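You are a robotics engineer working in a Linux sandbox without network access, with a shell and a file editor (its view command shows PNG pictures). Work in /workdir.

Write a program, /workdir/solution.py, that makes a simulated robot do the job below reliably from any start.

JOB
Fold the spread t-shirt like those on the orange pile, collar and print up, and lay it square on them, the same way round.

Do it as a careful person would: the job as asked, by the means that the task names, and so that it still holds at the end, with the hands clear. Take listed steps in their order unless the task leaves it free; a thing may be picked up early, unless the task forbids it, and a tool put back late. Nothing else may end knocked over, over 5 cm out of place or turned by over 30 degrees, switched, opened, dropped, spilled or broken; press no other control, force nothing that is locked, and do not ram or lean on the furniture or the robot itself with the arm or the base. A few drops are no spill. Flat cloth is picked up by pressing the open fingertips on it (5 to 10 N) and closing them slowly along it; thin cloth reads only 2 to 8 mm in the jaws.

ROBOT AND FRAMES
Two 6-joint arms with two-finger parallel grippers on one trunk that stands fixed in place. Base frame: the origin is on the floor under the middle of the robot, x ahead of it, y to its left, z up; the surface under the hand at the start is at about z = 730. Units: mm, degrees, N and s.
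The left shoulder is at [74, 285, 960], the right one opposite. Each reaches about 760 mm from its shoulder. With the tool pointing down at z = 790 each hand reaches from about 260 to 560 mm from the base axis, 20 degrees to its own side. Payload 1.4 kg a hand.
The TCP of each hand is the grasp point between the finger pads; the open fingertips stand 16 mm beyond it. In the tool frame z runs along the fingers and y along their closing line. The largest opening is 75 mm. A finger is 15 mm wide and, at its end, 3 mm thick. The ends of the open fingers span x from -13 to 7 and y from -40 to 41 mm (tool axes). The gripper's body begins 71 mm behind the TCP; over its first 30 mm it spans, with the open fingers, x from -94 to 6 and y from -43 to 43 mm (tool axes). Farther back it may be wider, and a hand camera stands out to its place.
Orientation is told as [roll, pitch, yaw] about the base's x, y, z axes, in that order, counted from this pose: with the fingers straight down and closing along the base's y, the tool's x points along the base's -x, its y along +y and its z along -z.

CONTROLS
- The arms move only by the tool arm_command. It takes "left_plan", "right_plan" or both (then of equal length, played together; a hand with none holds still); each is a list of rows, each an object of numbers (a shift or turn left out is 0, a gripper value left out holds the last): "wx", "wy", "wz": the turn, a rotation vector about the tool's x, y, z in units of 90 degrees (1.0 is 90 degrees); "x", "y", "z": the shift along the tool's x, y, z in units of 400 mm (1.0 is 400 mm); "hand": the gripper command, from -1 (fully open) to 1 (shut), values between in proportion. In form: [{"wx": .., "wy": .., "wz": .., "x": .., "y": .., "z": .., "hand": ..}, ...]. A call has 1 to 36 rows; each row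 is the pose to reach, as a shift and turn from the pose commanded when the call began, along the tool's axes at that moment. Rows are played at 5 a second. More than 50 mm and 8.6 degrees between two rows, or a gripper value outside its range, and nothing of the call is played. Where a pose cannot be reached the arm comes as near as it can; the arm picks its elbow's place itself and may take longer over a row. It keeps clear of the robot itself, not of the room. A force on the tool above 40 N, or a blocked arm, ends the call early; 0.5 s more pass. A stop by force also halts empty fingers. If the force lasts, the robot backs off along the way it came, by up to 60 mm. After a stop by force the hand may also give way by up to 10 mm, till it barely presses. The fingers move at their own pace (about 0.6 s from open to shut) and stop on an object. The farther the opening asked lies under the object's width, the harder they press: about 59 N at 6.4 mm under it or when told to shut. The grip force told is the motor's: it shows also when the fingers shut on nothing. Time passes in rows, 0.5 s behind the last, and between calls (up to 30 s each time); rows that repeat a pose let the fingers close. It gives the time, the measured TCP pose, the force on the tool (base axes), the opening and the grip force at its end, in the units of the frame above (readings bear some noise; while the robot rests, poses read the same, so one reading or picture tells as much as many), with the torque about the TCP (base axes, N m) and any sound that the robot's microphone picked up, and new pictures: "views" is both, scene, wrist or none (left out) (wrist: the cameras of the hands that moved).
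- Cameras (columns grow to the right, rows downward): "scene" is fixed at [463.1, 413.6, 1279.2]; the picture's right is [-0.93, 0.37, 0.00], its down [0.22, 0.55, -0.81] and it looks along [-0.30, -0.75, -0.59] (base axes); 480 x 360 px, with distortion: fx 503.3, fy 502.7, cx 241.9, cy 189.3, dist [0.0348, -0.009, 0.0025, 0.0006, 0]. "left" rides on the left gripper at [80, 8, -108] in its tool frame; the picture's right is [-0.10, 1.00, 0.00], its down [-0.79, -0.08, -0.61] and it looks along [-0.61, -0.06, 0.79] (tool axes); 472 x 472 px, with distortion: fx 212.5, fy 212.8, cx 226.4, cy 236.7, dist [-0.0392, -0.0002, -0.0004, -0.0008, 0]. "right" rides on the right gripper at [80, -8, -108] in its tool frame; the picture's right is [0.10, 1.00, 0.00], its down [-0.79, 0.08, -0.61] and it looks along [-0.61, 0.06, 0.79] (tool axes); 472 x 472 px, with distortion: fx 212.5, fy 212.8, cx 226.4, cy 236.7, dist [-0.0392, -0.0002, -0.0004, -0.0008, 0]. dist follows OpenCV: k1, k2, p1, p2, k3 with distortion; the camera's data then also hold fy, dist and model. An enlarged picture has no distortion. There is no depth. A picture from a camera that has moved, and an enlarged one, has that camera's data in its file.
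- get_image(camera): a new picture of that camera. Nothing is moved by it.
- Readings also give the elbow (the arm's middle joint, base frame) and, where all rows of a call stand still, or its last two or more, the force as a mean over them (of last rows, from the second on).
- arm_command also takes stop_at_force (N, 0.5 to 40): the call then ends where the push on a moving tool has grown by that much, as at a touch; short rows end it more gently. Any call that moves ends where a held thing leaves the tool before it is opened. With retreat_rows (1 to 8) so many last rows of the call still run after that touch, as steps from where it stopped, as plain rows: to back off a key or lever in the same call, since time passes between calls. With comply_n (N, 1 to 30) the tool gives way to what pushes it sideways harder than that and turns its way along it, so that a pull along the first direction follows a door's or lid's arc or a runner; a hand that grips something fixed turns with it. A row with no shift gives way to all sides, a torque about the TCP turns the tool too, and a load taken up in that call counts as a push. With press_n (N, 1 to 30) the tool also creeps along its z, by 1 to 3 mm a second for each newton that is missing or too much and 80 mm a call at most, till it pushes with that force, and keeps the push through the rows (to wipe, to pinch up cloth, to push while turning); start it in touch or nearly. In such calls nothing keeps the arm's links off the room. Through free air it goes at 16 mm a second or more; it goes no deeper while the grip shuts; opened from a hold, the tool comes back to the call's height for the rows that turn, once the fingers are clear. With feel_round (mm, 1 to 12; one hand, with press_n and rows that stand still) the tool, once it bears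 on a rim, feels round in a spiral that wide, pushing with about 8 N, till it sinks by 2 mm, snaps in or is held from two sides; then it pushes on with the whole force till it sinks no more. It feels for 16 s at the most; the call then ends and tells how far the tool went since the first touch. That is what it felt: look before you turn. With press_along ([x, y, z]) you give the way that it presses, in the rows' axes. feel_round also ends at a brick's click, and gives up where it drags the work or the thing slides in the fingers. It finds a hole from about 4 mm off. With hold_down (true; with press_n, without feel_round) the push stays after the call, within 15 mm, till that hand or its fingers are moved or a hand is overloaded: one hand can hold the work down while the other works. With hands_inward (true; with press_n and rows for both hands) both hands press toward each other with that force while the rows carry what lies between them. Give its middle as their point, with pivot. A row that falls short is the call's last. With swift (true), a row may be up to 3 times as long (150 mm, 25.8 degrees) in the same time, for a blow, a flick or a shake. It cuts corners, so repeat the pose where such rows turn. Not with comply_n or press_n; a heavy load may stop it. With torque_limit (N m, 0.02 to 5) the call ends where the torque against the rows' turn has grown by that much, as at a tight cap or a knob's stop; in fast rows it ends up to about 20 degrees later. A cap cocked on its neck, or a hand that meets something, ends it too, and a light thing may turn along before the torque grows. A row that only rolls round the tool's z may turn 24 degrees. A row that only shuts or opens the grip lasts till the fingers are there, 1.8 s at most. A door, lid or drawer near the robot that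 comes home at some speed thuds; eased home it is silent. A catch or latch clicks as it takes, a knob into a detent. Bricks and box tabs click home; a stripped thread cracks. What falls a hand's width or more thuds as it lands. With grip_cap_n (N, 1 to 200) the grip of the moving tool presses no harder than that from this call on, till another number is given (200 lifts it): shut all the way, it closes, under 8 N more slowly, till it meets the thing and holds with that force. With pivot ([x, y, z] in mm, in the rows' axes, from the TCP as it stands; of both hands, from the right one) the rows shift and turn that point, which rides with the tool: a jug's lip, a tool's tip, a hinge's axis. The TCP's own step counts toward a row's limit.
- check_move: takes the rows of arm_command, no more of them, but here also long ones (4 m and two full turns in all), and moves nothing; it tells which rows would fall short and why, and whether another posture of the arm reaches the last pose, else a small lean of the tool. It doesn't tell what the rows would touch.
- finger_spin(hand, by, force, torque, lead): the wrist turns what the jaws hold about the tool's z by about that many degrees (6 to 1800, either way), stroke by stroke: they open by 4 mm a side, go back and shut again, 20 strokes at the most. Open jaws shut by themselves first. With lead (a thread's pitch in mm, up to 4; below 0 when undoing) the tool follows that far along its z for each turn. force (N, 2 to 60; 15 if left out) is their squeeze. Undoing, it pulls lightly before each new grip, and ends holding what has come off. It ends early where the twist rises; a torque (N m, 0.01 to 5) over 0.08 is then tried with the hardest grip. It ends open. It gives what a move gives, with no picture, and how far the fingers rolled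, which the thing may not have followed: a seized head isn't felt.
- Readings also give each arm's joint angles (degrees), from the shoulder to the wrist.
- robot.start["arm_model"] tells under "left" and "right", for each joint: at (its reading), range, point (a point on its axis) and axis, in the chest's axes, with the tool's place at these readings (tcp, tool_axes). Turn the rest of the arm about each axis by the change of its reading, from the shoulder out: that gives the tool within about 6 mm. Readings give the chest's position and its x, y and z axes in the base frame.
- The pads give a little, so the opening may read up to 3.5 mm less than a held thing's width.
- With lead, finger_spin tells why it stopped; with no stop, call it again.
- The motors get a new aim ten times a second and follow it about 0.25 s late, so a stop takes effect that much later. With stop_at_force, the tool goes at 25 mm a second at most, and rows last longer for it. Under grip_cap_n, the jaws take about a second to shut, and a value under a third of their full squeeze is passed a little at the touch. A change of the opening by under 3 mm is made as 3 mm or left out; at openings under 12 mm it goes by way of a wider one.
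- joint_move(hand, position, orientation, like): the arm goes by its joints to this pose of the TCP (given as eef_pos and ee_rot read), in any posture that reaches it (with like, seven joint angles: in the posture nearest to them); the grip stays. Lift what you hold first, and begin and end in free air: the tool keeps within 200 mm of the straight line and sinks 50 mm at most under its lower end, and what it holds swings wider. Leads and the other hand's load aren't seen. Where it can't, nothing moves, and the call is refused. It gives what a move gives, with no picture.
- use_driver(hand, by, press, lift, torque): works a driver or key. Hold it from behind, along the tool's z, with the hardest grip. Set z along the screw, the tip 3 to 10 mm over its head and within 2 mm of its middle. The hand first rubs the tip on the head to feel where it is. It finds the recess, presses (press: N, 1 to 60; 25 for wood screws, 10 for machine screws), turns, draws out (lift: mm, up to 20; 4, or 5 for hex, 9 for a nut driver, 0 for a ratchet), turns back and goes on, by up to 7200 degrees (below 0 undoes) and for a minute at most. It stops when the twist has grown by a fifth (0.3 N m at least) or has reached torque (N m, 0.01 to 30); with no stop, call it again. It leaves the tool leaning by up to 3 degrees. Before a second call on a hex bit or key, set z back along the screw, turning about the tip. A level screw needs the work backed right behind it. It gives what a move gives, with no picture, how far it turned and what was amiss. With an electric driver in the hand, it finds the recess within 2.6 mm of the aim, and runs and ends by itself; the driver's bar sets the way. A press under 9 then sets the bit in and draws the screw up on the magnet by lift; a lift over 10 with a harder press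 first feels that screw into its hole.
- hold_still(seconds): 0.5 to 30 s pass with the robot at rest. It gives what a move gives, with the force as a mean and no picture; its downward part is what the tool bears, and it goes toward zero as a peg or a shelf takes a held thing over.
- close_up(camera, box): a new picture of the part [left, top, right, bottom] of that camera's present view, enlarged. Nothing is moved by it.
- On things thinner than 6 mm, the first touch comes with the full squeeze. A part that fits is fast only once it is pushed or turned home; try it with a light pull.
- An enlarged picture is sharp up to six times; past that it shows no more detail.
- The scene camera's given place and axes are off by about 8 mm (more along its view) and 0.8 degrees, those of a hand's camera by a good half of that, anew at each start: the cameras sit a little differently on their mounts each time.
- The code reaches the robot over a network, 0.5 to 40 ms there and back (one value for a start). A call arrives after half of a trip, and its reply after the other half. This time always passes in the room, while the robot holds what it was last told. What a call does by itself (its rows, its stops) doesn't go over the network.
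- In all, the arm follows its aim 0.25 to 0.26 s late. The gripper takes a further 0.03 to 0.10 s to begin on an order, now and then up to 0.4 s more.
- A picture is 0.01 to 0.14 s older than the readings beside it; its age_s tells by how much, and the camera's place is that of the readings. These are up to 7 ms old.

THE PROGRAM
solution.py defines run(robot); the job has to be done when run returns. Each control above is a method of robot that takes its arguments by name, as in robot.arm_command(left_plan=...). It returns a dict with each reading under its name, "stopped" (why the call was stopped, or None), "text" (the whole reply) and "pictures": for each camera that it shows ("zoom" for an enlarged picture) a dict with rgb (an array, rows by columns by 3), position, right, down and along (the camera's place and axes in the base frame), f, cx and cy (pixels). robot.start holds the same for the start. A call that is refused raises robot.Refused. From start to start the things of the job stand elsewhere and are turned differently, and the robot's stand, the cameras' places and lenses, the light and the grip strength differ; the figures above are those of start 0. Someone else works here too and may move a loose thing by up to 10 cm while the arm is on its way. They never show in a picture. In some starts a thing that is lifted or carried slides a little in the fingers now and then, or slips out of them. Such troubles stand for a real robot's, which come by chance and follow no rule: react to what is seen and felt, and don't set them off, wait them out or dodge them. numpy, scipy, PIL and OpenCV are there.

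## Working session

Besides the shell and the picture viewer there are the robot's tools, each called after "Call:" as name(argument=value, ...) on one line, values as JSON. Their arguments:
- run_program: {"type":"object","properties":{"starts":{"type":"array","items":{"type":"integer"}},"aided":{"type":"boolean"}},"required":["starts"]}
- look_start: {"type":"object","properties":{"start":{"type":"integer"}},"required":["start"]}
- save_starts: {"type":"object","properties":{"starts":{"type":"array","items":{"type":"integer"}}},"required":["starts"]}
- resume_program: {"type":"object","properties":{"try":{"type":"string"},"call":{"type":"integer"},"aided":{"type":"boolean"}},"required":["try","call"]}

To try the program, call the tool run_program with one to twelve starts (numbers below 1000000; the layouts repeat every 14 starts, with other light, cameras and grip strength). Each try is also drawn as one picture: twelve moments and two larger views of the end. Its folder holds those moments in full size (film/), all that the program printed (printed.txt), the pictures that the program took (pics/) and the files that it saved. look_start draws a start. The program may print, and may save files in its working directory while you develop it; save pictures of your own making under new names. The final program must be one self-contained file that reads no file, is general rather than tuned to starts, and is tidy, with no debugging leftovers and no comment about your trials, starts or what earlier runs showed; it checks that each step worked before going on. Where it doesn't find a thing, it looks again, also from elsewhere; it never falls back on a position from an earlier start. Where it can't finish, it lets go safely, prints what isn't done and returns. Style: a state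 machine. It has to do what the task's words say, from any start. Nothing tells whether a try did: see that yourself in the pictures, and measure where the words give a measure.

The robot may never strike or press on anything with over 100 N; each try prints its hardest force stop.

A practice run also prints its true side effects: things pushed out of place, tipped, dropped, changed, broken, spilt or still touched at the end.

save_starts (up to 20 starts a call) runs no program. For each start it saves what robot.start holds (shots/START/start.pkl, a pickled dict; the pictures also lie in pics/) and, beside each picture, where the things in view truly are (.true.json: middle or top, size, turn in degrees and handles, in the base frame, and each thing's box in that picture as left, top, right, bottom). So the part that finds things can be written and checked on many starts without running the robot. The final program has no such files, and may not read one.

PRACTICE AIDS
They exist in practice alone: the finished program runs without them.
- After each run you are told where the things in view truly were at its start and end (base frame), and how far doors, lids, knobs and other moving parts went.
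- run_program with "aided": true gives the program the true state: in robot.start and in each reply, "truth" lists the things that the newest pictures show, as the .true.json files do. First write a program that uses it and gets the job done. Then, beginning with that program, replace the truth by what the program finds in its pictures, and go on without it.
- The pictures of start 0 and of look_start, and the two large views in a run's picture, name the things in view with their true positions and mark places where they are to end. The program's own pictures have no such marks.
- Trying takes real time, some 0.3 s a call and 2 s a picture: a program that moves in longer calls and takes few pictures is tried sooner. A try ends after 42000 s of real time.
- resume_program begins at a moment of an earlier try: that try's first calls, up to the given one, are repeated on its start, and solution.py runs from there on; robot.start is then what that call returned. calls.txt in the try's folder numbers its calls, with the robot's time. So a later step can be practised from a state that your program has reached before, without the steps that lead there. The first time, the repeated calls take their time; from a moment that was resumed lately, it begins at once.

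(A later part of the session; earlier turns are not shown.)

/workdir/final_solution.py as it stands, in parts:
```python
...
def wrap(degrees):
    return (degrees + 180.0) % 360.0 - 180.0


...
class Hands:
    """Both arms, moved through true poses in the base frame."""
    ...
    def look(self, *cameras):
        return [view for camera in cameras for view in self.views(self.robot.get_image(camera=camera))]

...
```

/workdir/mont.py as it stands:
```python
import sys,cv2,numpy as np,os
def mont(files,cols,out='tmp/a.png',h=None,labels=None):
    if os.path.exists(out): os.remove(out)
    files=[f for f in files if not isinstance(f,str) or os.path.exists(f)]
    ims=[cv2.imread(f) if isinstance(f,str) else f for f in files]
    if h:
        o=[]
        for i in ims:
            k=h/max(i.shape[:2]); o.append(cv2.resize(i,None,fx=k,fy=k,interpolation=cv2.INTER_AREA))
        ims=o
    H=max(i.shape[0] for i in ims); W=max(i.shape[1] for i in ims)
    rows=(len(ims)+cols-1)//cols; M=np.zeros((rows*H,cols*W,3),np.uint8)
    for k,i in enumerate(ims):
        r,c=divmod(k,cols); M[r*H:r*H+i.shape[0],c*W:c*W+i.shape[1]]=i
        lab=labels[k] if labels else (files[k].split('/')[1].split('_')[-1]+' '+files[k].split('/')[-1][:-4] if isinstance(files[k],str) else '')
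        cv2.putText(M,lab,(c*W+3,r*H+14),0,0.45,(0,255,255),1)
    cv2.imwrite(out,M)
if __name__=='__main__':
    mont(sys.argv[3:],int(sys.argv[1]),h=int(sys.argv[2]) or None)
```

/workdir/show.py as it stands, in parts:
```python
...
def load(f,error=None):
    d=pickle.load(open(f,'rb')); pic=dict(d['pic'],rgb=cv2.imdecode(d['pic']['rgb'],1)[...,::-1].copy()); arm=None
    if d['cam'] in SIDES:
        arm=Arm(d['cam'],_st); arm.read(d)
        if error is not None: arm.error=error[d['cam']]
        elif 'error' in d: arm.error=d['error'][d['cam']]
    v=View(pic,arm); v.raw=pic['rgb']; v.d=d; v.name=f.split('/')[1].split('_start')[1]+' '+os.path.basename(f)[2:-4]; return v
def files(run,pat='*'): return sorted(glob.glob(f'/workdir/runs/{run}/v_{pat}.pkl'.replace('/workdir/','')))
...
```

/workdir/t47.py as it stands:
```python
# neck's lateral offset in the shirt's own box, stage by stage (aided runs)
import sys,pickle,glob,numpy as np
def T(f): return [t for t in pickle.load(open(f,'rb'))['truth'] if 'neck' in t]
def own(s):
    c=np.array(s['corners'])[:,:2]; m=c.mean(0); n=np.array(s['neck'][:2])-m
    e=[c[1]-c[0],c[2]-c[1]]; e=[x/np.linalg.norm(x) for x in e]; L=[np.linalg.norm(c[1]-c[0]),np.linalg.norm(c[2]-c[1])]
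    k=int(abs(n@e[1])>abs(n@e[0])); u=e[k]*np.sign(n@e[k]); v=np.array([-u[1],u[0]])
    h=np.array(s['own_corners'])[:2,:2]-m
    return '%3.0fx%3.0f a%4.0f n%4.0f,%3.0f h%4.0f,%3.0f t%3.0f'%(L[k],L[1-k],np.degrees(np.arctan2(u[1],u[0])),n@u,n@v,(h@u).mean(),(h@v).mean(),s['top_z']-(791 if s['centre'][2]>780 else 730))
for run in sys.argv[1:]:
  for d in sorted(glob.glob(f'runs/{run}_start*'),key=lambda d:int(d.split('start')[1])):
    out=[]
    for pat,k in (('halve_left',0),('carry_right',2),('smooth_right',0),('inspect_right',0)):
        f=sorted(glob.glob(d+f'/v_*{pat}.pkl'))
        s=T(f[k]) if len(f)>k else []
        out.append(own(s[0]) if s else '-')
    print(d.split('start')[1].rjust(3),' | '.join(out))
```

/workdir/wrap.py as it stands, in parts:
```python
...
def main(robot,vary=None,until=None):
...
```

View /workdir/tmp/a.png

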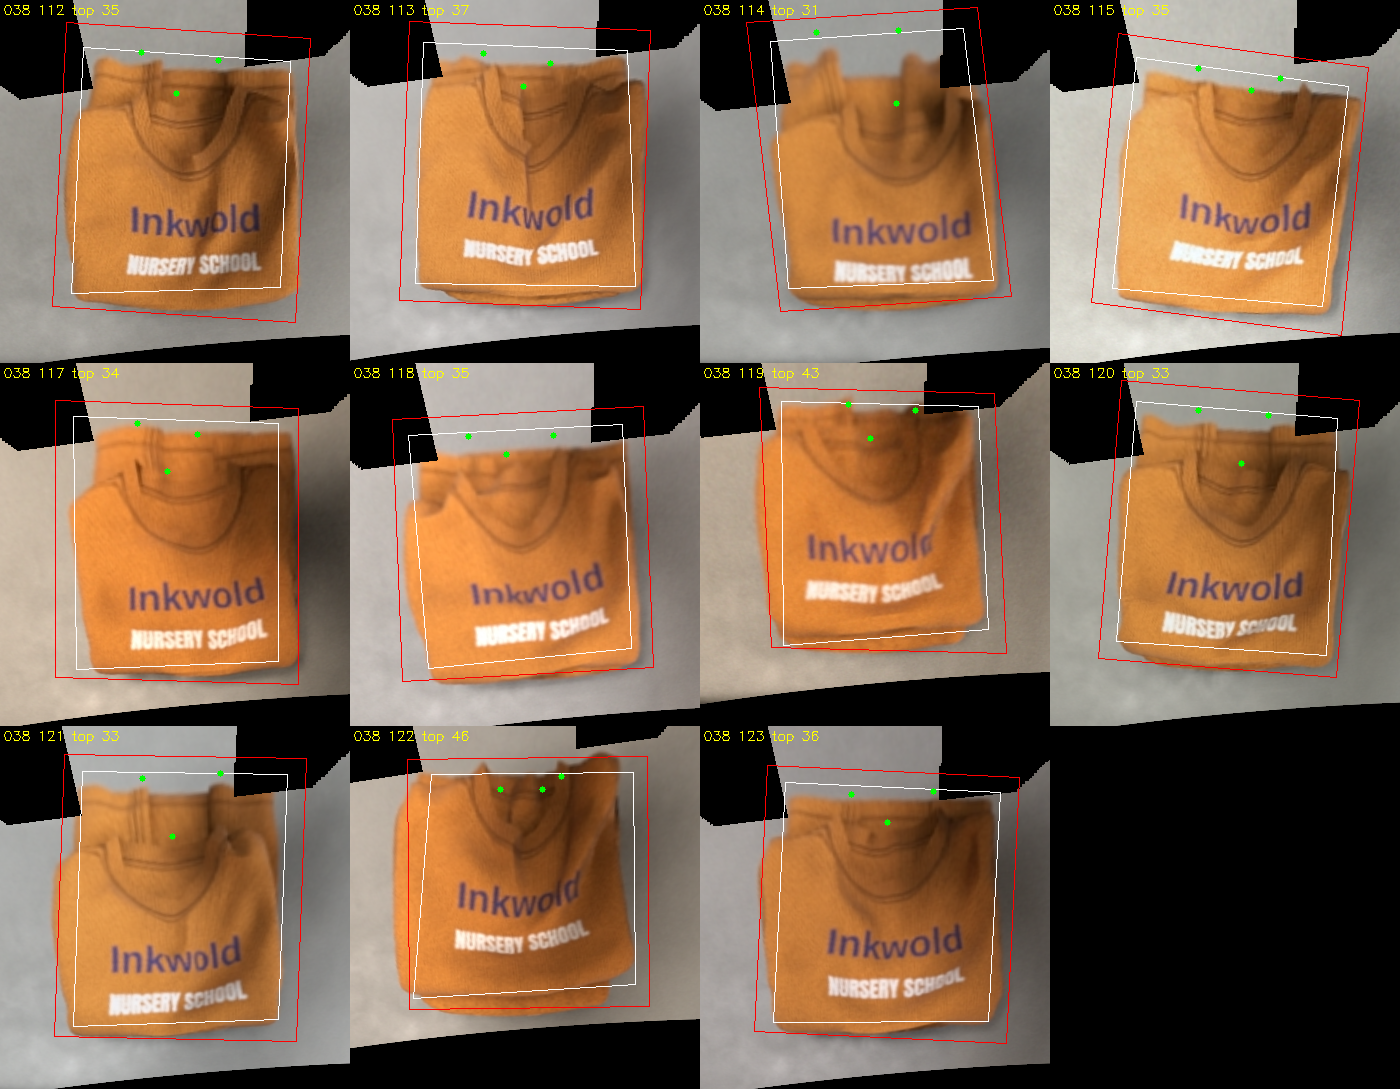

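```bash
cd /workdir
cmp solution.py tmp/sol_048.py
```

```text
(no output)
```

Call:
run_program(starts=[148,149,150,151,152,153,154,155,156,157,158,159])

```text
start 148: the program ran to its end; ended at 223 s after 165 calls; force stops 0; side effects: none; picture: runs/049_start148/film.png
truly, at the start (base frame, mm): orange t-shirt middle [467.0, -4.0, 732.0], its own corners (two of the hem, then the upper outer ends) [[635.0, -195.0, 732.0], [700.0, 99.0, 732.0], [418.0, 242.0, 733.0], [319.0, -207.0, 733.0]], the middle of its top edge [291.0, 35.0, 732.0], 100% lying open; folded orange t-shirt middle [362.0, -421.0, 781.0], turned -90.0 degrees; folded orange t-shirt middle [368.0, -423.0, 760.0], turned -89.0 degrees; folded orange t-shirt middle [362.0, -418.0, 740.0], turned -91.0 degrees
truly, at the end (base frame, mm): orange t-shirt middle [348.0, -415.0, 803.0], its own corners (two of the hem, then the upper outer ends) [[443.0, -387.0, 802.0], [436.0, -452.0, 798.0], [393.0, -381.0, 805.0], [342.0, -395.0, 801.0]], the middle of its top edge [431.0, -416.0, 797.0], 27% lying open; folded orange t-shirt middle [362.0, -421.0, 781.0], turned -90.0 degrees; folded orange t-shirt middle [368.0, -423.0, 760.0], turned -89.0 degrees; folded orange t-shirt middle [362.0, -418.0, 740.0], turned -91.0 degrees
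Done: the shirt lies on the pile, its size off by 8 mm and its edges by up to 19 mm

start 149: the program ran to its end; ended at 199 s after 156 calls; force stops 0; side effects: none; picture: runs/049_start149/film.png
truly, at the start (base frame, mm): orange t-shirt middle [432.0, -45.0, 732.0], its own corners (two of the hem, then the upper outer ends) [[616.0, -221.0, 732.0], [655.0, 78.0, 733.0], [362.0, 197.0, 733.0], [302.0, -260.0, 733.0]], the middle of its top edge [254.0, -21.0, 732.0], 100% lying open; folded orange t-shirt middle [312.0, -471.0, 781.0], turned -90.0 degrees; folded orange t-shirt middle [318.0, -473.0, 760.0], turned -89.0 degrees; folded orange t-shirt middle [312.0, -468.0, 740.0], turned -91.0 degrees
truly, at the end (base frame, mm): orange t-shirt middle [293.0, -472.0, 802.0], its own corners (two of the hem, then the upper outer ends) [[373.0, -460.0, 804.0], [378.0, -506.0, 798.0], [340.0, -434.0, 803.0], [261.0, -437.0, 801.0]], the middle of its top edge [388.0, -475.0, 797.0], 27% lying open; folded orange t-shirt middle [312.0, -471.0, 781.0], turned -90.0 degrees; folded orange t-shirt middle [318.0, -473.0, 760.0], turned -89.0 degrees; folded orange t-shirt middle [312.0, -468.0, 740.0], turned -91.0 degrees
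Done: the shirt lies on the pile, its size off by 8 mm and its edges by up to 13 mm

start 150: the program ran to its end; ended at 212 s after 159 calls; force stops 0; side effects: none; picture: runs/049_start150/film.png
truly, at the start (base frame, mm): orange t-shirt middle [481.0, -89.0, 732.0], its own corners (two of the hem, then the upper outer ends) [[695.0, -227.0, 732.0], [677.0, 73.0, 732.0], [366.0, 134.0, 733.0], [394.0, -325.0, 733.0]], the middle of its top edge [301.0, -100.0, 732.0], 100% lying open; folded orange t-shirt middle [362.0, -521.0, 781.0], turned -90.0 degrees; folded orange t-shirt middle [368.0, -523.0, 760.0], turned -89.0 degrees; folded orange t-shirt middle [362.0, -518.0, 740.0], turned -91.0 degrees
truly, at the end (base frame, mm): orange t-shirt middle [346.0, -515.0, 802.0], its own corners (two of the hem, then the upper outer ends) [[454.0, -485.0, 805.0], [461.0, -533.0, 805.0], [363.0, -489.0, 800.0], [304.0, -492.0, 798.0]], the middle of its top edge [419.0, -526.0, 797.0], 30% lying open; folded orange t-shirt middle [362.0, -522.0, 781.0], turned -90.0 degrees; folded orange t-shirt middle [368.0, -523.0, 760.0], turned -89.0 degrees; folded orange t-shirt middle [362.0, -518.0, 740.0], turned -91.0 degrees
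Done: the shirt lies on the pile, its size off by 14 mm and its edges by up to 15 mm

start 151: the program ran to its end; ended at 214 s after 165 calls; force stops 0; side effects: none; picture: runs/049_start151/film.png
truly, at the start (base frame, mm): orange t-shirt middle [479.0, 92.0, 732.0], its own corners (two of the hem, then the upper outer ends) [[618.0, -120.0, 732.0], [723.0, 162.0, 732.0], [465.0, 344.0, 733.0], [303.0, -88.0, 733.0]], the middle of its top edge [310.0, 156.0, 732.0], 100% lying open; folded orange t-shirt middle [362.0, -371.0, 781.0], turned -90.0 degrees; folded orange t-shirt middle [368.0, -373.0, 760.0], turned -89.0 degrees; folded orange t-shirt middle [362.0, -368.0, 740.0], turned -91.0 degrees
truly, at the end (base frame, mm): orange t-shirt middle [345.0, -377.0, 801.0], its own corners (two of the hem, then the upper outer ends) [[454.0, -348.0, 802.0], [447.0, -417.0, 800.0], [384.0, -347.0, 802.0], [350.0, -378.0, 796.0]], the middle of its top edge [426.0, -390.0, 797.0], 30% lying open; folded orange t-shirt middle [362.0, -371.0, 781.0], turned -90.0 degrees; folded orange t-shirt middle [368.0, -373.0, 760.0], turned -89.0 degrees; folded orange t-shirt middle [362.0, -368.0, 740.0], turned -92.0 degrees
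Done: the shirt lies on the pile, its size off by 14 mm and its edges by up to 14 mm

start 152: the program ran to its end; ended at 207 s after 159 calls; force stops 0; side effects: none; picture: runs/049_start152/film.png
truly, at the start (base frame, mm): orange t-shirt middle [428.0, 1.0, 732.0], its own corners (two of the hem, then the upper outer ends) [[590.0, -195.0, 732.0], [664.0, 97.0, 732.0], [387.0, 249.0, 733.0], [274.0, -197.0, 733.0]], the middle of its top edge [254.0, 45.0, 732.0], 100% lying open; folded orange t-shirt middle [312.0, -421.0, 781.0], turned -90.0 degrees; folded orange t-shirt middle [318.0, -423.0, 760.0], turned -89.0 degrees; folded orange t-shirt middle [312.0, -418.0, 740.0], turned -91.0 degrees
truly, at the end (base frame, mm): orange t-shirt middle [309.0, -428.0, 801.0], its own corners (two of the hem, then the upper outer ends) [[416.0, -406.0, 803.0], [409.0, -473.0, 799.0], [343.0, -396.0, 804.0], [311.0, -439.0, 796.0]], the middle of its top edge [386.0, -437.0, 797.0], 29% lying open; folded orange t-shirt middle [312.0, -422.0, 781.0], turned -90.0 degrees; folded orange t-shirt middle [318.0, -423.0, 760.0], turned -89.0 degrees; folded orange t-shirt middle [312.0, -418.0, 740.0], turned -91.0 degrees
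Done: the shirt lies on the pile, its size off by 12 mm and its edges by up to 10 mm

start 153: the program ran to its end; ended at 207 s after 153 calls; force stops 0; side effects: none; picture: runs/049_start153/film.png
truly, at the start (base frame, mm): orange t-shirt middle [374.0, -90.0, 732.0], its own corners (two of the hem, then the upper outer ends) [[575.0, -247.0, 732.0], [584.0, 54.0, 732.0], [280.0, 143.0, 733.0], [266.0, -317.0, 733.0]], the middle of its top edge [194.0, -85.0, 732.0], 100% lying open; folded orange t-shirt middle [312.0, -471.0, 781.0], turned -90.0 degrees; folded orange t-shirt middle [318.0, -473.0, 760.0], turned -89.0 degrees; folded orange t-shirt middle [312.0, -468.0, 740.0], turned -91.0 degrees
truly, at the end (base frame, mm): orange t-shirt middle [313.0, -465.0, 802.0], its own corners (two of the hem, then the upper outer ends) [[407.0, -445.0, 800.0], [406.0, -503.0, 799.0], [360.0, -447.0, 799.0], [293.0, -433.0, 798.0]], the middle of its top edge [399.0, -480.0, 797.0], 30% lying open; folded orange t-shirt middle [312.0, -471.0, 781.0], turned -90.0 degrees; folded orange t-shirt middle [318.0, -473.0, 760.0], turned -89.0 degrees; folded orange t-shirt middle [312.0, -468.0, 740.0], turned -91.0 degrees
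Not done neatly: the shirt lies on the pile, its size off by 22 mm and its edges by up to 27 mm

start 154: the program ran to its end; ended at 208 s after 159 calls; force stops 0; side effects: none; picture: runs/049_start154/film.png
truly, at the start (base frame, mm): orange t-shirt middle [420.0, -46.0, 732.0], its own corners (two of the hem, then the upper outer ends) [[610.0, -215.0, 732.0], [639.0, 84.0, 733.0], [342.0, 193.0, 733.0], [297.0, -265.0, 733.0]], the middle of its top edge [241.0, -28.0, 732.0], 100% lying open; folded orange t-shirt middle [312.0, -521.0, 781.0], turned -90.0 degrees; folded orange t-shirt middle [318.0, -523.0, 760.0], turned -89.0 degrees; folded orange t-shirt middle [312.0, -518.0, 740.0], turned -91.0 degrees
truly, at the end (base frame, mm): orange t-shirt middle [310.0, -519.0, 802.0], its own corners (two of the hem, then the upper outer ends) [[420.0, -484.0, 801.0], [416.0, -548.0, 796.0], [334.0, -477.0, 807.0], [324.0, -516.0, 796.0]], the middle of its top edge [383.0, -521.0, 798.0], 30% lying open; folded orange t-shirt middle [312.0, -521.0, 781.0], turned -90.0 degrees; folded orange t-shirt middle [318.0, -523.0, 760.0], turned -89.0 degrees; folded orange t-shirt middle [312.0, -518.0, 740.0], turned -91.0 degrees
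Done: the shirt lies on the pile, its size off by 10 mm and its edges by up to 14 mm

start 155: the program ran to its end; ended at 206 s after 157 calls; force stops 0; side effects: none; picture: runs/049_start155/film.png
truly, at the start (base frame, mm): orange t-shirt middle [494.0, 42.0, 732.0], its own corners (two of the hem, then the upper outer ends) [[702.0, -105.0, 732.0], [697.0, 196.0, 732.0], [389.0, 270.0, 733.0], [397.0, -190.0, 733.0]], the middle of its top edge [314.0, 39.0, 732.0], 100% lying open; folded orange t-shirt middle [412.0, -371.0, 781.0], turned -90.0 degrees; folded orange t-shirt middle [418.0, -373.0, 760.0], turned -89.0 degrees; folded orange t-shirt middle [412.0, -368.0, 740.0], turned -91.0 degrees
truly, at the end (base frame, mm): orange t-shirt middle [393.0, -369.0, 802.0], its own corners (two of the hem, then the upper outer ends) [[502.0, -333.0, 802.0], [501.0, -399.0, 799.0], [410.0, -345.0, 809.0], [387.0, -353.0, 796.0]], the middle of its top edge [470.0, -379.0, 797.0], 31% lying open; folded orange t-shirt middle [412.0, -371.0, 781.0], turned -90.0 degrees; folded orange t-shirt middle [418.0, -373.0, 760.0], turned -89.0 degrees; folded orange t-shirt middle [412.0, -368.0, 740.0], turned -91.0 degrees
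Done: the shirt lies on the pile, its size off by 21 mm and its edges by up to 16 mm

start 156: the program ran to its end; ended at 222 s after 180 calls; force stops 0; side effects: none; picture: runs/049_start156/film.png
truly, at the start (base frame, mm): orange t-shirt middle [397.0, 90.0, 732.0], its own corners (two of the hem, then the upper outer ends) [[622.0, -29.0, 732.0], [578.0, 269.0, 732.0], [264.0, 303.0, 733.0], [331.0, -152.0, 733.0]], the middle of its top edge [219.0, 64.0, 732.0], 100% lying open; folded orange t-shirt middle [312.0, -321.0, 781.0], turned -90.0 degrees; folded orange t-shirt middle [318.0, -323.0, 760.0], turned -89.0 degrees; folded orange t-shirt middle [312.0, -318.0, 740.0], turned -91.0 degrees
truly, at the end (base frame, mm): orange t-shirt middle [310.0, -330.0, 802.0], its own corners (two of the hem, then the upper outer ends) [[404.0, -314.0, 801.0], [397.0, -380.0, 799.0], [354.0, -292.0, 803.0], [295.0, -319.0, 795.0]], the middle of its top edge [395.0, -354.0, 798.0], 28% lying open; folded orange t-shirt middle [312.0, -321.0, 781.0], turned -90.0 degrees; folded orange t-shirt middle [318.0, -323.0, 760.0], turned -89.0 degrees; folded orange t-shirt middle [312.0, -318.0, 740.0], turned -91.0 degrees
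Done: the shirt lies on the pile, its size off by 10 mm and its edges by up to 13 mm

start 157: the program ran to its end; ended at 214 s after 157 calls; force stops 0; side effects: none; picture: runs/049_start157/film.png
truly, at the start (base frame, mm): orange t-shirt middle [526.0, 87.0, 732.0], its own corners (two of the hem, then the upper outer ends) [[709.0, -90.0, 732.0], [750.0, 209.0, 732.0], [458.0, 329.0, 733.0], [395.0, -127.0, 733.0]], the middle of its top edge [348.0, 112.0, 732.0], 100% lying open; folded orange t-shirt middle [412.0, -321.0, 781.0], turned -90.0 degrees; folded orange t-shirt middle [418.0, -323.0, 760.0], turned -89.0 degrees; folded orange t-shirt middle [412.0, -318.0, 740.0], turned -91.0 degrees
truly, at the end (base frame, mm): orange t-shirt middle [405.0, -326.0, 802.0], its own corners (two of the hem, then the upper outer ends) [[507.0, -307.0, 801.0], [495.0, -369.0, 799.0], [441.0, -311.0, 797.0], [372.0, -290.0, 796.0]], the middle of its top edge [485.0, -356.0, 801.0], 29% lying open; folded orange t-shirt middle [412.0, -321.0, 781.0], turned -90.0 degrees; folded orange t-shirt middle [418.0, -323.0, 760.0], turned -89.0 degrees; folded orange t-shirt middle [412.0, -318.0, 740.0], turned -91.0 degrees
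Done: the shirt lies on the pile, its size off by 18 mm and its edges by up to 19 mm

start 158: the program ran to its end; ended at 215 s after 158 calls; force stops 0; side effects: none; picture: runs/049_start158/film.png
truly, at the start (base frame, mm): orange t-shirt middle [416.0, -57.0, 732.0], its own corners (two of the hem, then the upper outer ends) [[636.0, -185.0, 732.0], [604.0, 115.0, 733.0], [291.0, 162.0, 733.0], [340.0, -296.0, 733.0]], the middle of its top edge [237.0, -76.0, 732.0], 100% lying open; folded orange t-shirt middle [312.0, -471.0, 781.0], turned -90.0 degrees; folded orange t-shirt middle [318.0, -473.0, 760.0], turned -89.0 degrees; folded orange t-shirt middle [312.0, -468.0, 740.0], turned -91.0 degrees
truly, at the end (base frame, mm): orange t-shirt middle [299.0, -474.0, 802.0], its own corners (two of the hem, then the upper outer ends) [[403.0, -446.0, 802.0], [393.0, -516.0, 798.0], [320.0, -471.0, 796.0], [284.0, -458.0, 796.0]], the middle of its top edge [383.0, -469.0, 797.0], 30% lying open; folded orange t-shirt middle [312.0, -472.0, 781.0], turned -90.0 degrees; folded orange t-shirt middle [318.0, -473.0, 760.0], turned -89.0 degrees; folded orange t-shirt middle [312.0, -468.0, 740.0], turned -91.0 degrees
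Done: the shirt lies on the pile, its size off by 15 mm and its edges by up to 14 mm

start 159: the program ran to its end; ended at 205 s after 154 calls; force stops 0; side effects: none; picture: runs/049_start159/film.png
truly, at the start (base frame, mm): orange t-shirt middle [509.0, 101.0, 732.0], its own corners (two of the hem, then the upper outer ends) [[728.0, -29.0, 732.0], [699.0, 271.0, 732.0], [386.0, 321.0, 733.0], [431.0, -138.0, 733.0]], the middle of its top edge [330.0, 84.0, 732.0], 100% lying open; folded orange t-shirt middle [412.0, -371.0, 781.0], turned -90.0 degrees; folded orange t-shirt middle [418.0, -373.0, 760.0], turned -89.0 degrees; folded orange t-shirt middle [412.0, -368.0, 740.0], turned -91.0 degrees
truly, at the end (base frame, mm): orange t-shirt middle [387.0, -370.0, 803.0], its own corners (two of the hem, then the upper outer ends) [[493.0, -347.0, 801.0], [489.0, -403.0, 799.0], [396.0, -327.0, 806.0], [378.0, -371.0, 796.0]], the middle of its top edge [470.0, -372.0, 798.0], 29% lying open; folded orange t-shirt middle [412.0, -371.0, 781.0], turned -90.0 degrees; folded orange t-shirt middle [418.0, -373.0, 760.0], turned -89.0 degrees; folded orange t-shirt middle [412.0, -368.0, 740.0], turned -91.0 degrees
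Done: the shirt lies on the pile, its size off by 12 mm and its edges by up to 13 mm
```

```bash
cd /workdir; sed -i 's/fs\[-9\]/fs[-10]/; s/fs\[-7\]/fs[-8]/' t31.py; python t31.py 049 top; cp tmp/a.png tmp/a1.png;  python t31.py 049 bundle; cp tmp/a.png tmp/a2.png
```

```text
(no output)
```

View /workdir/tmp/a1.png

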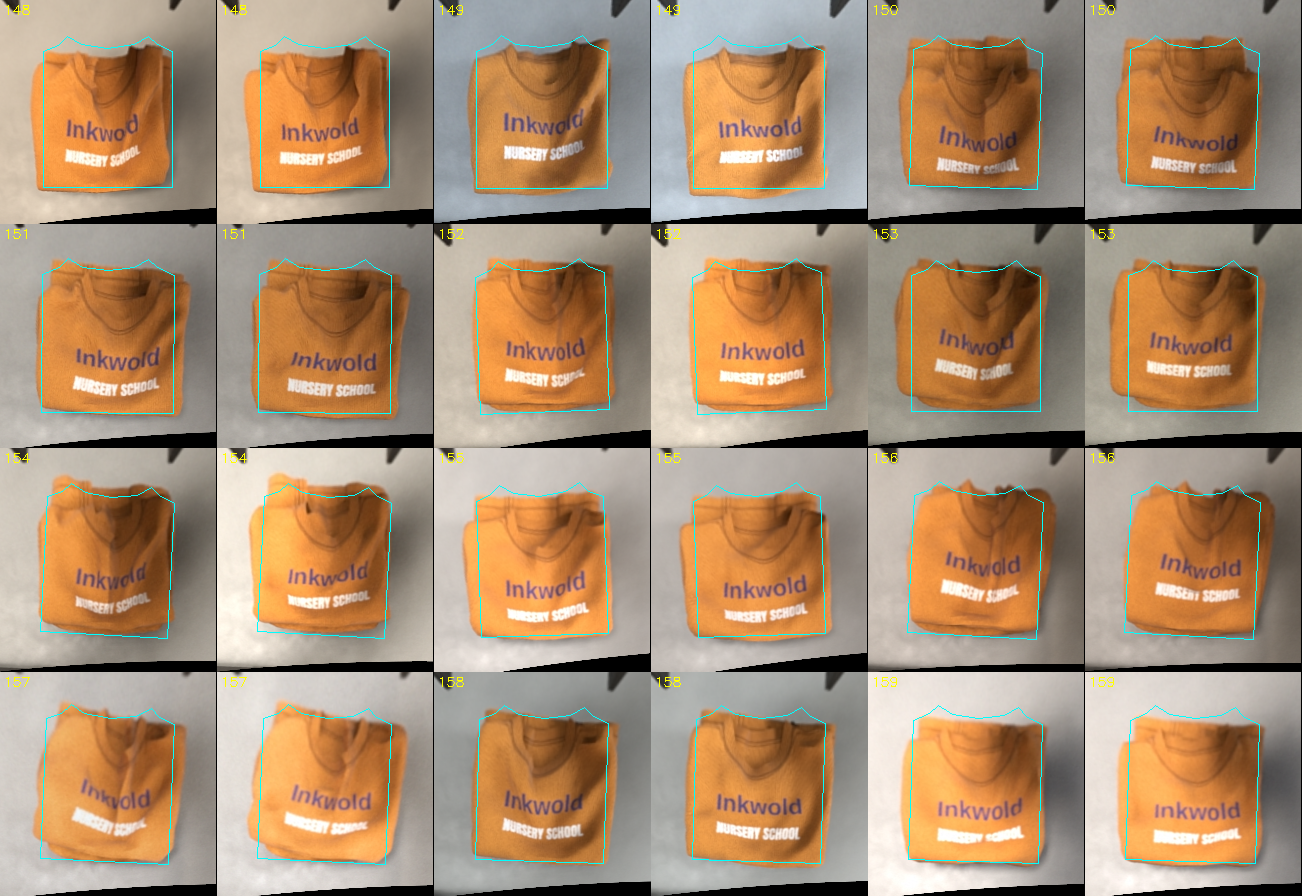

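View /workdir/tmp/a2.png

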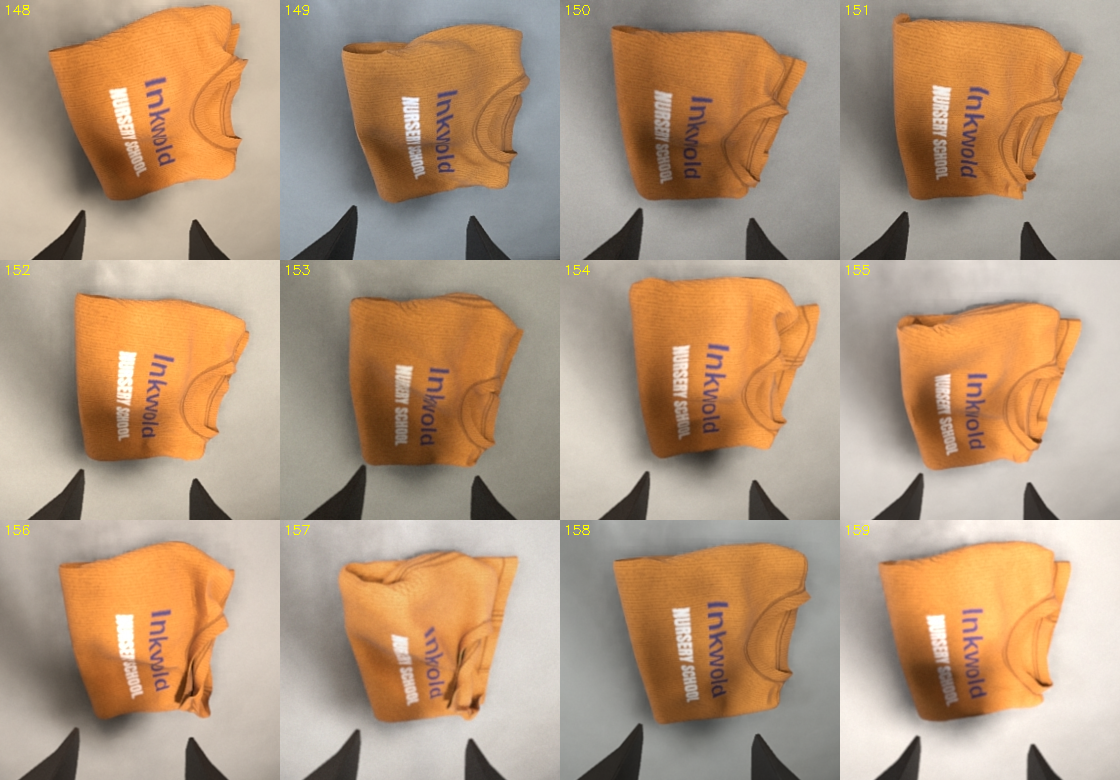

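```bash
cd /workdir
cat p4_motion.py; python - <<'EOF'
from show import *
ims=[];lab=[]
for s in (112,114,115,122):
    fs=files(f'038_start{s}','*halve_*')[3:]
    fs=[f for f in fs if 'scene' not in f]
    for f in [fs[2]]+fs[-4:]:
        v=load(f); ims.append(v.raw[:330,40:420,::-1]); lab.append(v.name)
mont(ims,5,h=300,labels=lab)
EOF
```

```text
# ---------------------------------------------------------------- motion

OPEN, SHUT = 75.0, 0.0
HOVER = 85.0
PINCH_FORCE = 7.0
PARK = {"left": (np.array([310.0, 430.0, 990.0]), tool(0, 5)), "right": (np.array([310.0, -430.0, 990.0]), tool(0, 5))}


def raised(pose, lift):
    return pose[0] + UP * lift, pose[1]


def subdivide(starts, routes, step, spin):
    """Rows through the routes' poses, the same number for each hand, none longer than step and spin."""
    paths, last = {side: [] for side in routes}, dict(starts)
    for poses in zip(*routes.values()):
        legs = {side: (p - last[side][0], turn_of(last[side][1].T @ R)) for side, (p, R) in zip(routes, poses)}
        count = max(max(np.linalg.norm(shift) / step, np.linalg.norm(w) / spin) for shift, w in legs.values())
        for side, (shift, w) in legs.items():
            p, R = last[side]
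            shares = np.linspace(0, 1, max(1, int(np.ceil(count))) + 1)[1:]
            paths[side] += [(p + shift * share, R @ turn(w * share)) for share in shares]
        last = dict(zip(routes, poses))
    return paths


class Hands:
    """Both arms, moved through true poses in the base frame."""

    def __init__(self, robot):
        self.robot = robot
        self.arms = {side: Arm(side, robot.start) for side in SIDES}

    def views(self, reply):
        return [View(picture, self.arms.get(name)) for name, picture in reply["pictures"].items()]

    def look(self, *cameras):
        return [view for camera in cameras for view in self.views(self.robot.get_image(camera=camera))]

    def send(self, paths, openings=None):
        """Command these poses row by row; an opening is one width or a width for each row."""
        count = len(next(iter(paths.values())))
        for first in range(0, count, 36):
            plans = {side: [self.arms[side].row(*pose) for pose in path[first:first + 36]]
                     for side, path in paths.items()}
            for side, opening in (openings or {}).items():
                for row, width in zip(plans[side], np.broadcast_to(opening, count)[first:]):
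                    row["hand"] = float(1 - 2 * width / OPEN)
            reply = self.robot.arm_command(**{side + "_plan": plan for side, plan in plans.items()})
            for arm in self.arms.values():
                arm.read(reply)
            ended_early = reply["stopped"] or next((key for key in reply if "out of reach" in key), None)
            for side, path in paths.items():
                self.arms[side].told = self.arms[side].reading if ended_early else path[first:first + 36][-1]
            if ended_early:
                for side in paths:
                    self.arms[side].goal = self.arms[side].pose
                raise Trouble(ended_early)

    def move(self, routes, openings=None, step=42.0, spin=7.5, rest=0):
        """Go through each hand's poses in straight lines."""
        paths = subdivide({side: self.arms[side].goal for side in routes}, routes, step, spin)
        aims = {side: self.arms[side].aims(path + path[-1:] * rest) for side, path in paths.items()}
        for side, route in routes.items():
            self.arms[side].goal = route[-1]
        self.send(subdivide({side: self.arms[side].told for side in routes}, aims, 49.0, 8.4), openings)

    def possible(self, routes):
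        """True if the robot itself sees no trouble in going through these poses."""
        plans = {side + "_plan": [arm.row(*arm.nudged(*pose, -arm.error[:6])) for pose in routes[side]]
                 for side, arm in self.arms.items()}
        return "fall short" not in self.robot.check_move(**plans)["text"]

    def go(self, poses, openings=None, **pace):
        self.move({side: [pose] for side, pose in poses.items()}, openings, **pace)

    def reset(self):
        """Command each arm, in free air, to where it reads, so that its commanded pose is known exactly."""
        for side, arm in self.arms.items():
            p, R = arm.told = arm.reading
            orientation = Rotation.from_matrix(R @ tool(0).T).as_euler("xyz", degrees=True)
            arm.read(self.robot.joint_move(hand=side, position=p.tolist(), orientation=orientation.tolist(), like=arm.angles))
            arm.goal = arm.pose

    def grip(self, openings):
        self.send({side: [self.arms[side].told] * np.size(width) for side, width in openings.items()}, openings)

    def slide(self, shifts, openings):
        """Shift hands that bear on something, a row for each shift, without changing their push."""
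        paths = {side: [(self.arms[side].told[0] + shift, self.arms[side].told[1]) for shift in rows] for side, rows in shifts.items()}
        for side, rows in shifts.items():
            self.arms[side].goal = self.arms[side].goal[0] + rows[-1], self.arms[side].goal[1]
        self.send(paths, openings)

    def press(self, poses, force):
        """Come down from above onto these poses and bear on what lies there with about this force."""
        self.go({side: raised(pose, 25) for side, pose in poses.items()}, step=28.0)
        self.go({side: raised(pose, 12) for side, pose in poses.items()})
        arms = [self.arms[side] for side in poses]
        idle = {arm: np.clip(arm.force[2], -1, 3) for arm in arms}
        aims = {arm.side: arm.aims([raised(poses[arm.side], 3)]) for arm in arms}
        for arm in arms:
            arm.goal = poses[arm.side]
            aims[arm.side].append(arm.bearing_down(aims[arm.side][0], force))
        for _ in range(4):
            self.send(subdivide({arm.side: arm.told for arm in arms}, aims, 12.0, 4.0))
            short = {arm: np.clip(force + idle[arm] - arm.force[2], -4, 4) for arm in arms}
            if max(map(abs, short.values())) < 2.0:
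                break
            aims = {arm.side: [arm.bearing_down(arm.told, 0.8 * short[arm])] for arm in arms}
```

View /workdir/tmp/a.png

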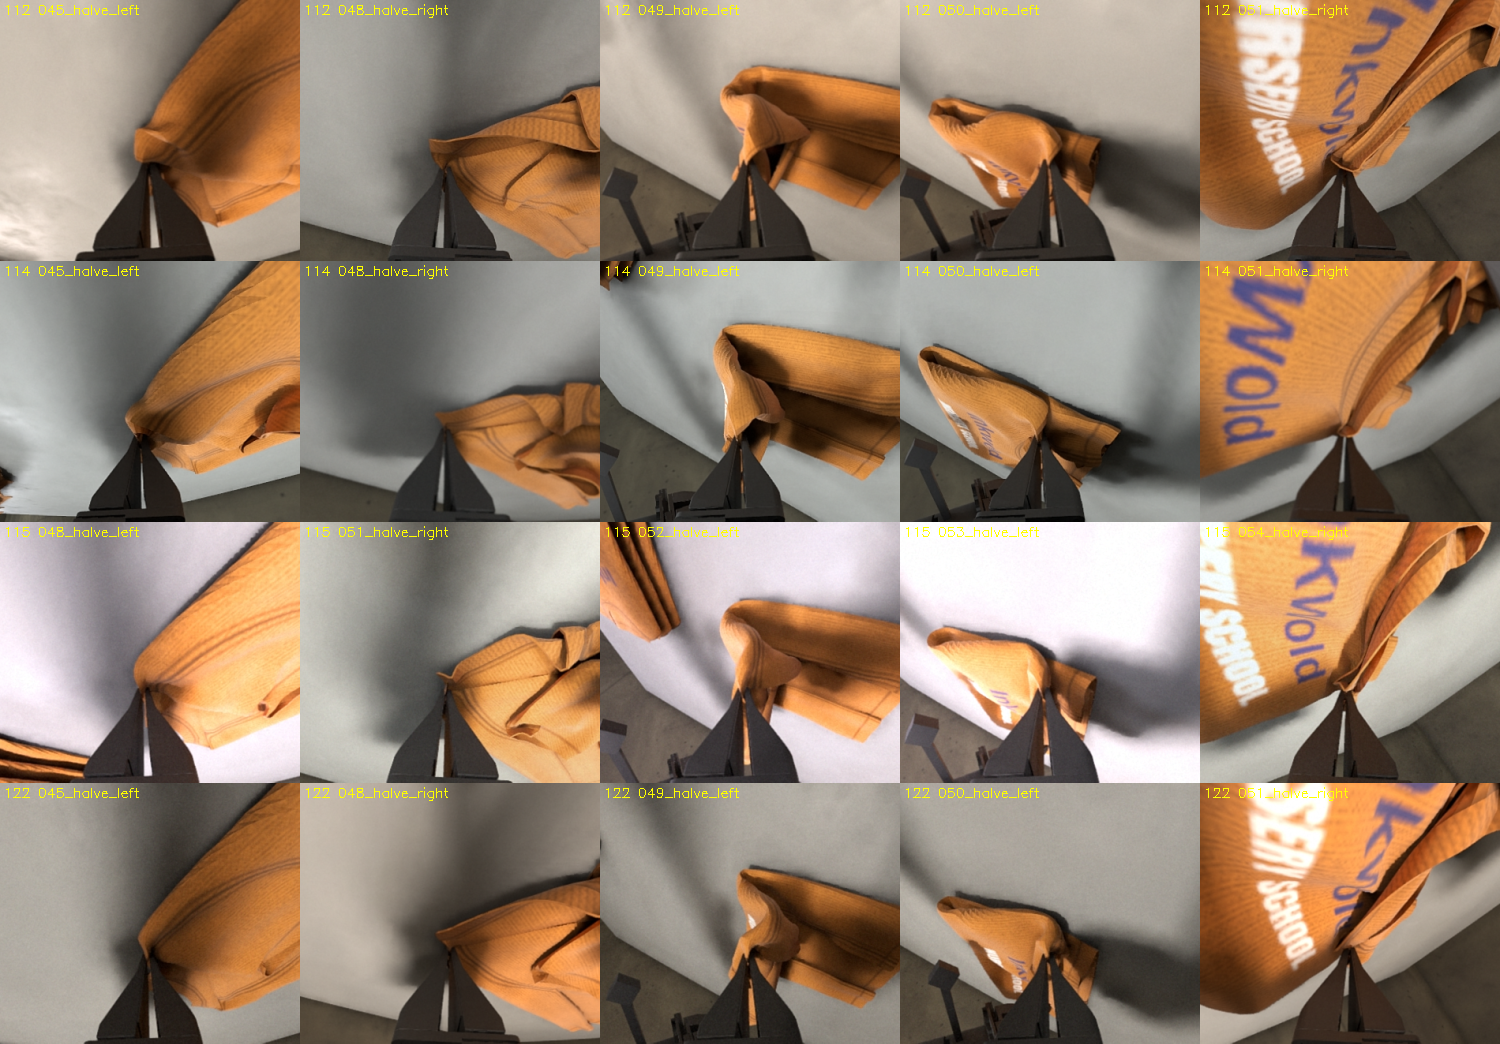

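```bash
cd /workdir; ls runs/049_start157/pics | grep png | tr '\n' ' '; echo; cat runs/049_start157/calls.txt | sed -n 1,400p | awk 'NR>78 && NR<116' | cut -c1-160
```

```text
000_left.png 000_right.png 000_scene.png 002_left.png 003_right.png 004_scene.png 006_left.png 007_right.png 010_left.png 011_right.png 013_right.png 016_right.png 018_left.png 019_right.png 020_scene.png 031_left.png 032_right.png 033_scene.png 036_left.png 037_right.png 044_left.png 045_right.png 058_left.png 059_right.png 060_scene.png 062_left.png 063_right.png 070_left.png 071_right.png 081_left.png 082_right.png 083_scene.png 087_left.png 092_left.png 098_right.png 105_right.png 110_left.png 119_right.png 121_right.png 123_right.png 125_right.png 128_right.png 140_right.png 146_right.png 149_right.png 180_right.png 182_right.png 
79 105.6 s arm_command
80 106.3 s arm_command
81 108.4 s arm_command
82 111.8 s arm_command
83 111.8 s get_image
84 113.0 s arm_command
85 113.7 s arm_command
86 114.4 s arm_command
87 115.7 s arm_command
88 116.6 s arm_command
89 116.6 s get_image
90 118.7 s arm_command
91 119.4 s arm_command
92 124.3 s arm_command
93 124.3 s get_image
94 126.5 s arm_command
95 127.4 s arm_command
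96 129.2 s arm_command
97 130.8 s arm_command
98 132.6 s arm_command
99 135.5 s arm_command
100 135.5 s get_image
101 137.9 s arm_command
102 137.9 s get_image
103 140.4 s arm_command
104 140.4 s get_image
105 142.6 s arm_command
106 142.6 s get_image
107 145.4 s arm_command
108 145.4 s get_image
109 146.2 s arm_command
110 146.9 s arm_command
111 147.6 s arm_command
112 148.7 s arm_command
113 149.4 s arm_command
114 150.1 s arm_command
115 151.2 s arm_command
```

```bash
cd /workdir; cat > t49.py <<'EOF'
# halving pictures of a clean run: strip, left hover, left pressed, right hover, right pressed, hem, bundle
import sys,glob,cv2,numpy as np
from mont import mont
run=sys.argv[1]; ims=[];lab=[]
for s in sys.argv[2:]:
    fs=sorted(glob.glob(f'runs/{run}_start{s}/pics/*.png')); k=[i for i,f in enumerate(fs) if 'scene' in f][-1]
    use=fs[k+1:-11]+[fs[-8]]
    use=use[:2]+use[-4:] 
    for f in use: ims.append(cv2.imread(f)[:300,70:400]); lab.append(s+' '+f.split('/')[-1][:-4])
mont(ims,6,h=250,labels=lab)
EOF
python t49.py 049 156 157 148 149 158 159
```

```text
(no output)
```

View /workdir/tmp/a.png

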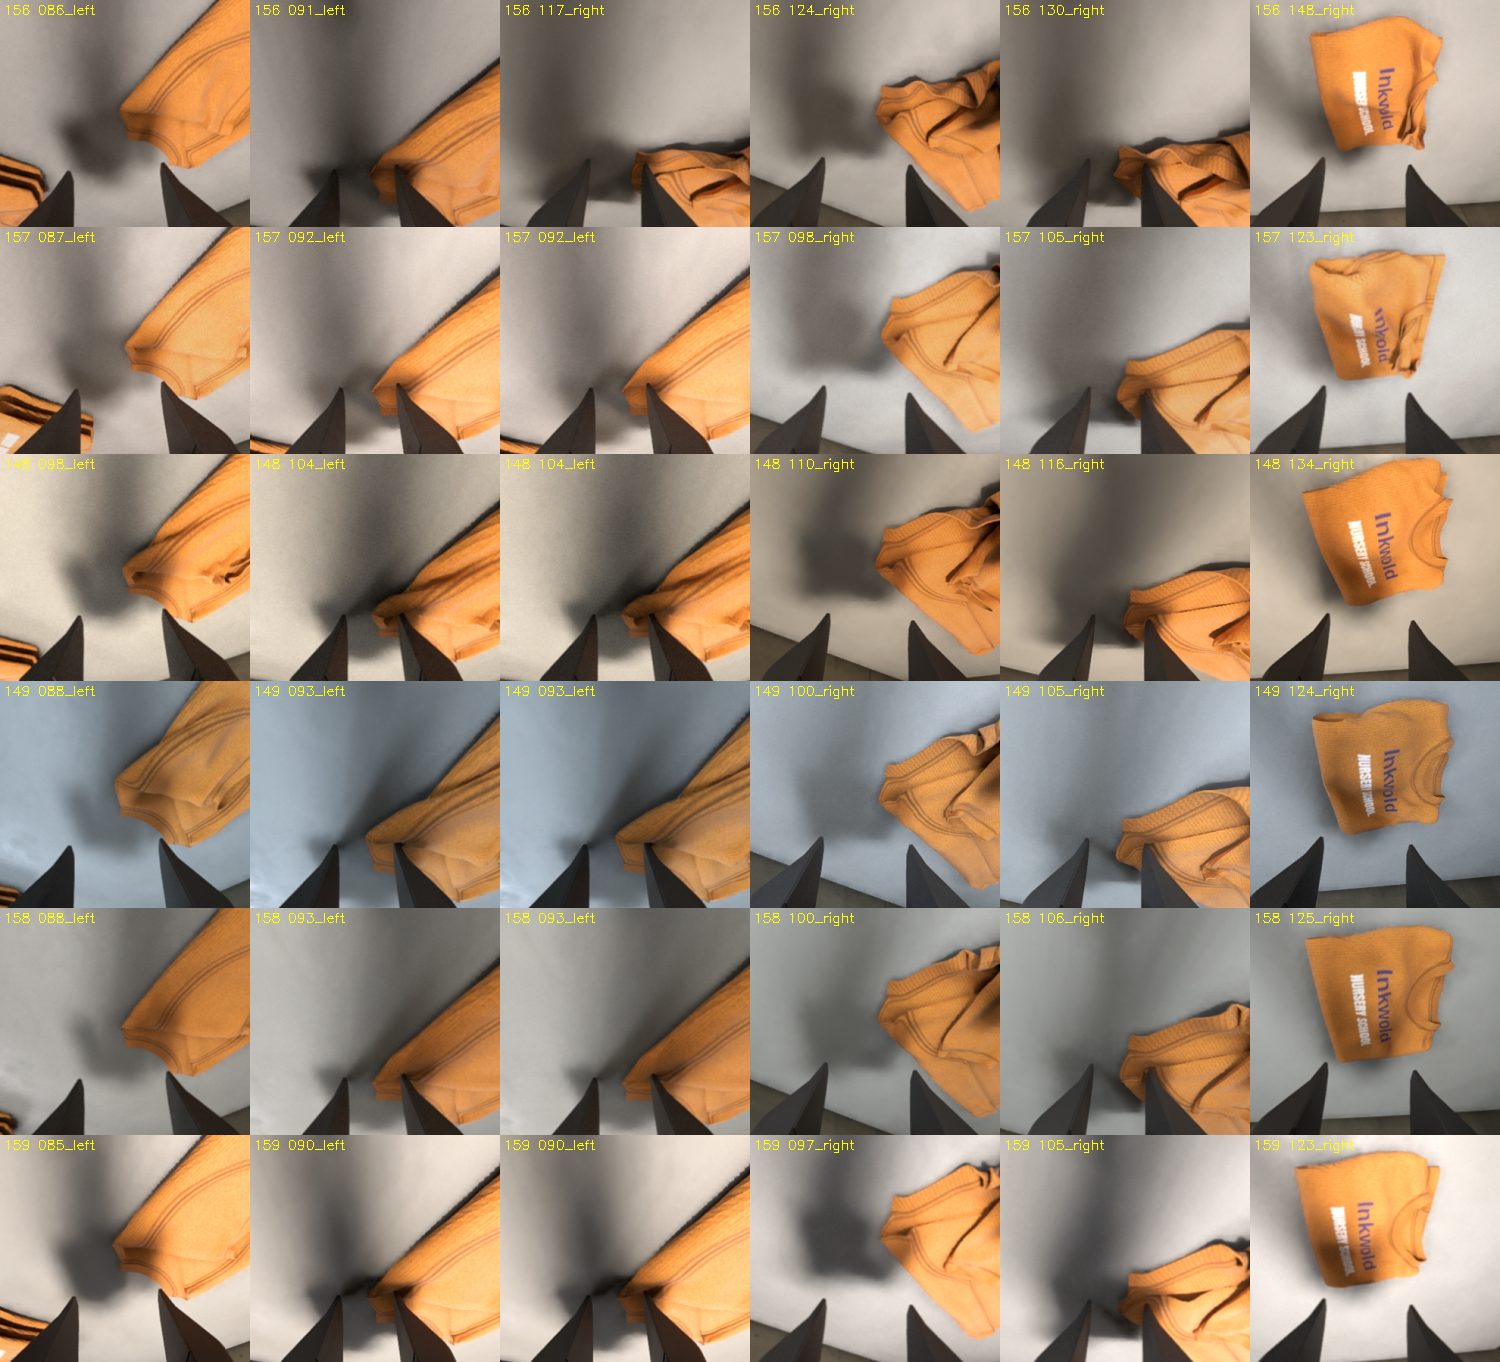

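```bash
cd /workdir; cat build.sh final.py; sh build.sh; python final.py; cmp final_solution.py tmp/sol_048.py && echo same; cat > tmp/sol_050.py <<'EOF'
import sys; sys.path.insert(0,'/workdir')
import wrap, core, cv2, numpy as np
grip=core.Hands.grip
def looking(hands,openings):
    grip(hands,openings)
    if len(openings)==2 and all(np.size(w)==1 and w==36.0 for w in openings.values()): hands.look('left','right')
core.Hands.grip=looking
def run(robot): wrap.main(robot)
EOF
cp tmp/sol_050.py solution.py; df -h /workdir | tail -1; nproc
```

```text
cat p1_head.py p2_arm.py p3_vision.py p4_motion.py p5_job.py > core.py
# core.py without the development hooks -> final_solution.py
import re
s=open('core.py').read()
s=re.sub(r'    def note(_look)?\(self, \*\w+\):\n        pass\n\n','',s)
s=re.sub(r'\n *self\.note(_look)?\(.*','',s)
assert 'note' not in s
open('final_solution.py','w').write(s)
same
/dev/vda        252G  8.8G   73G  11% /
2
```

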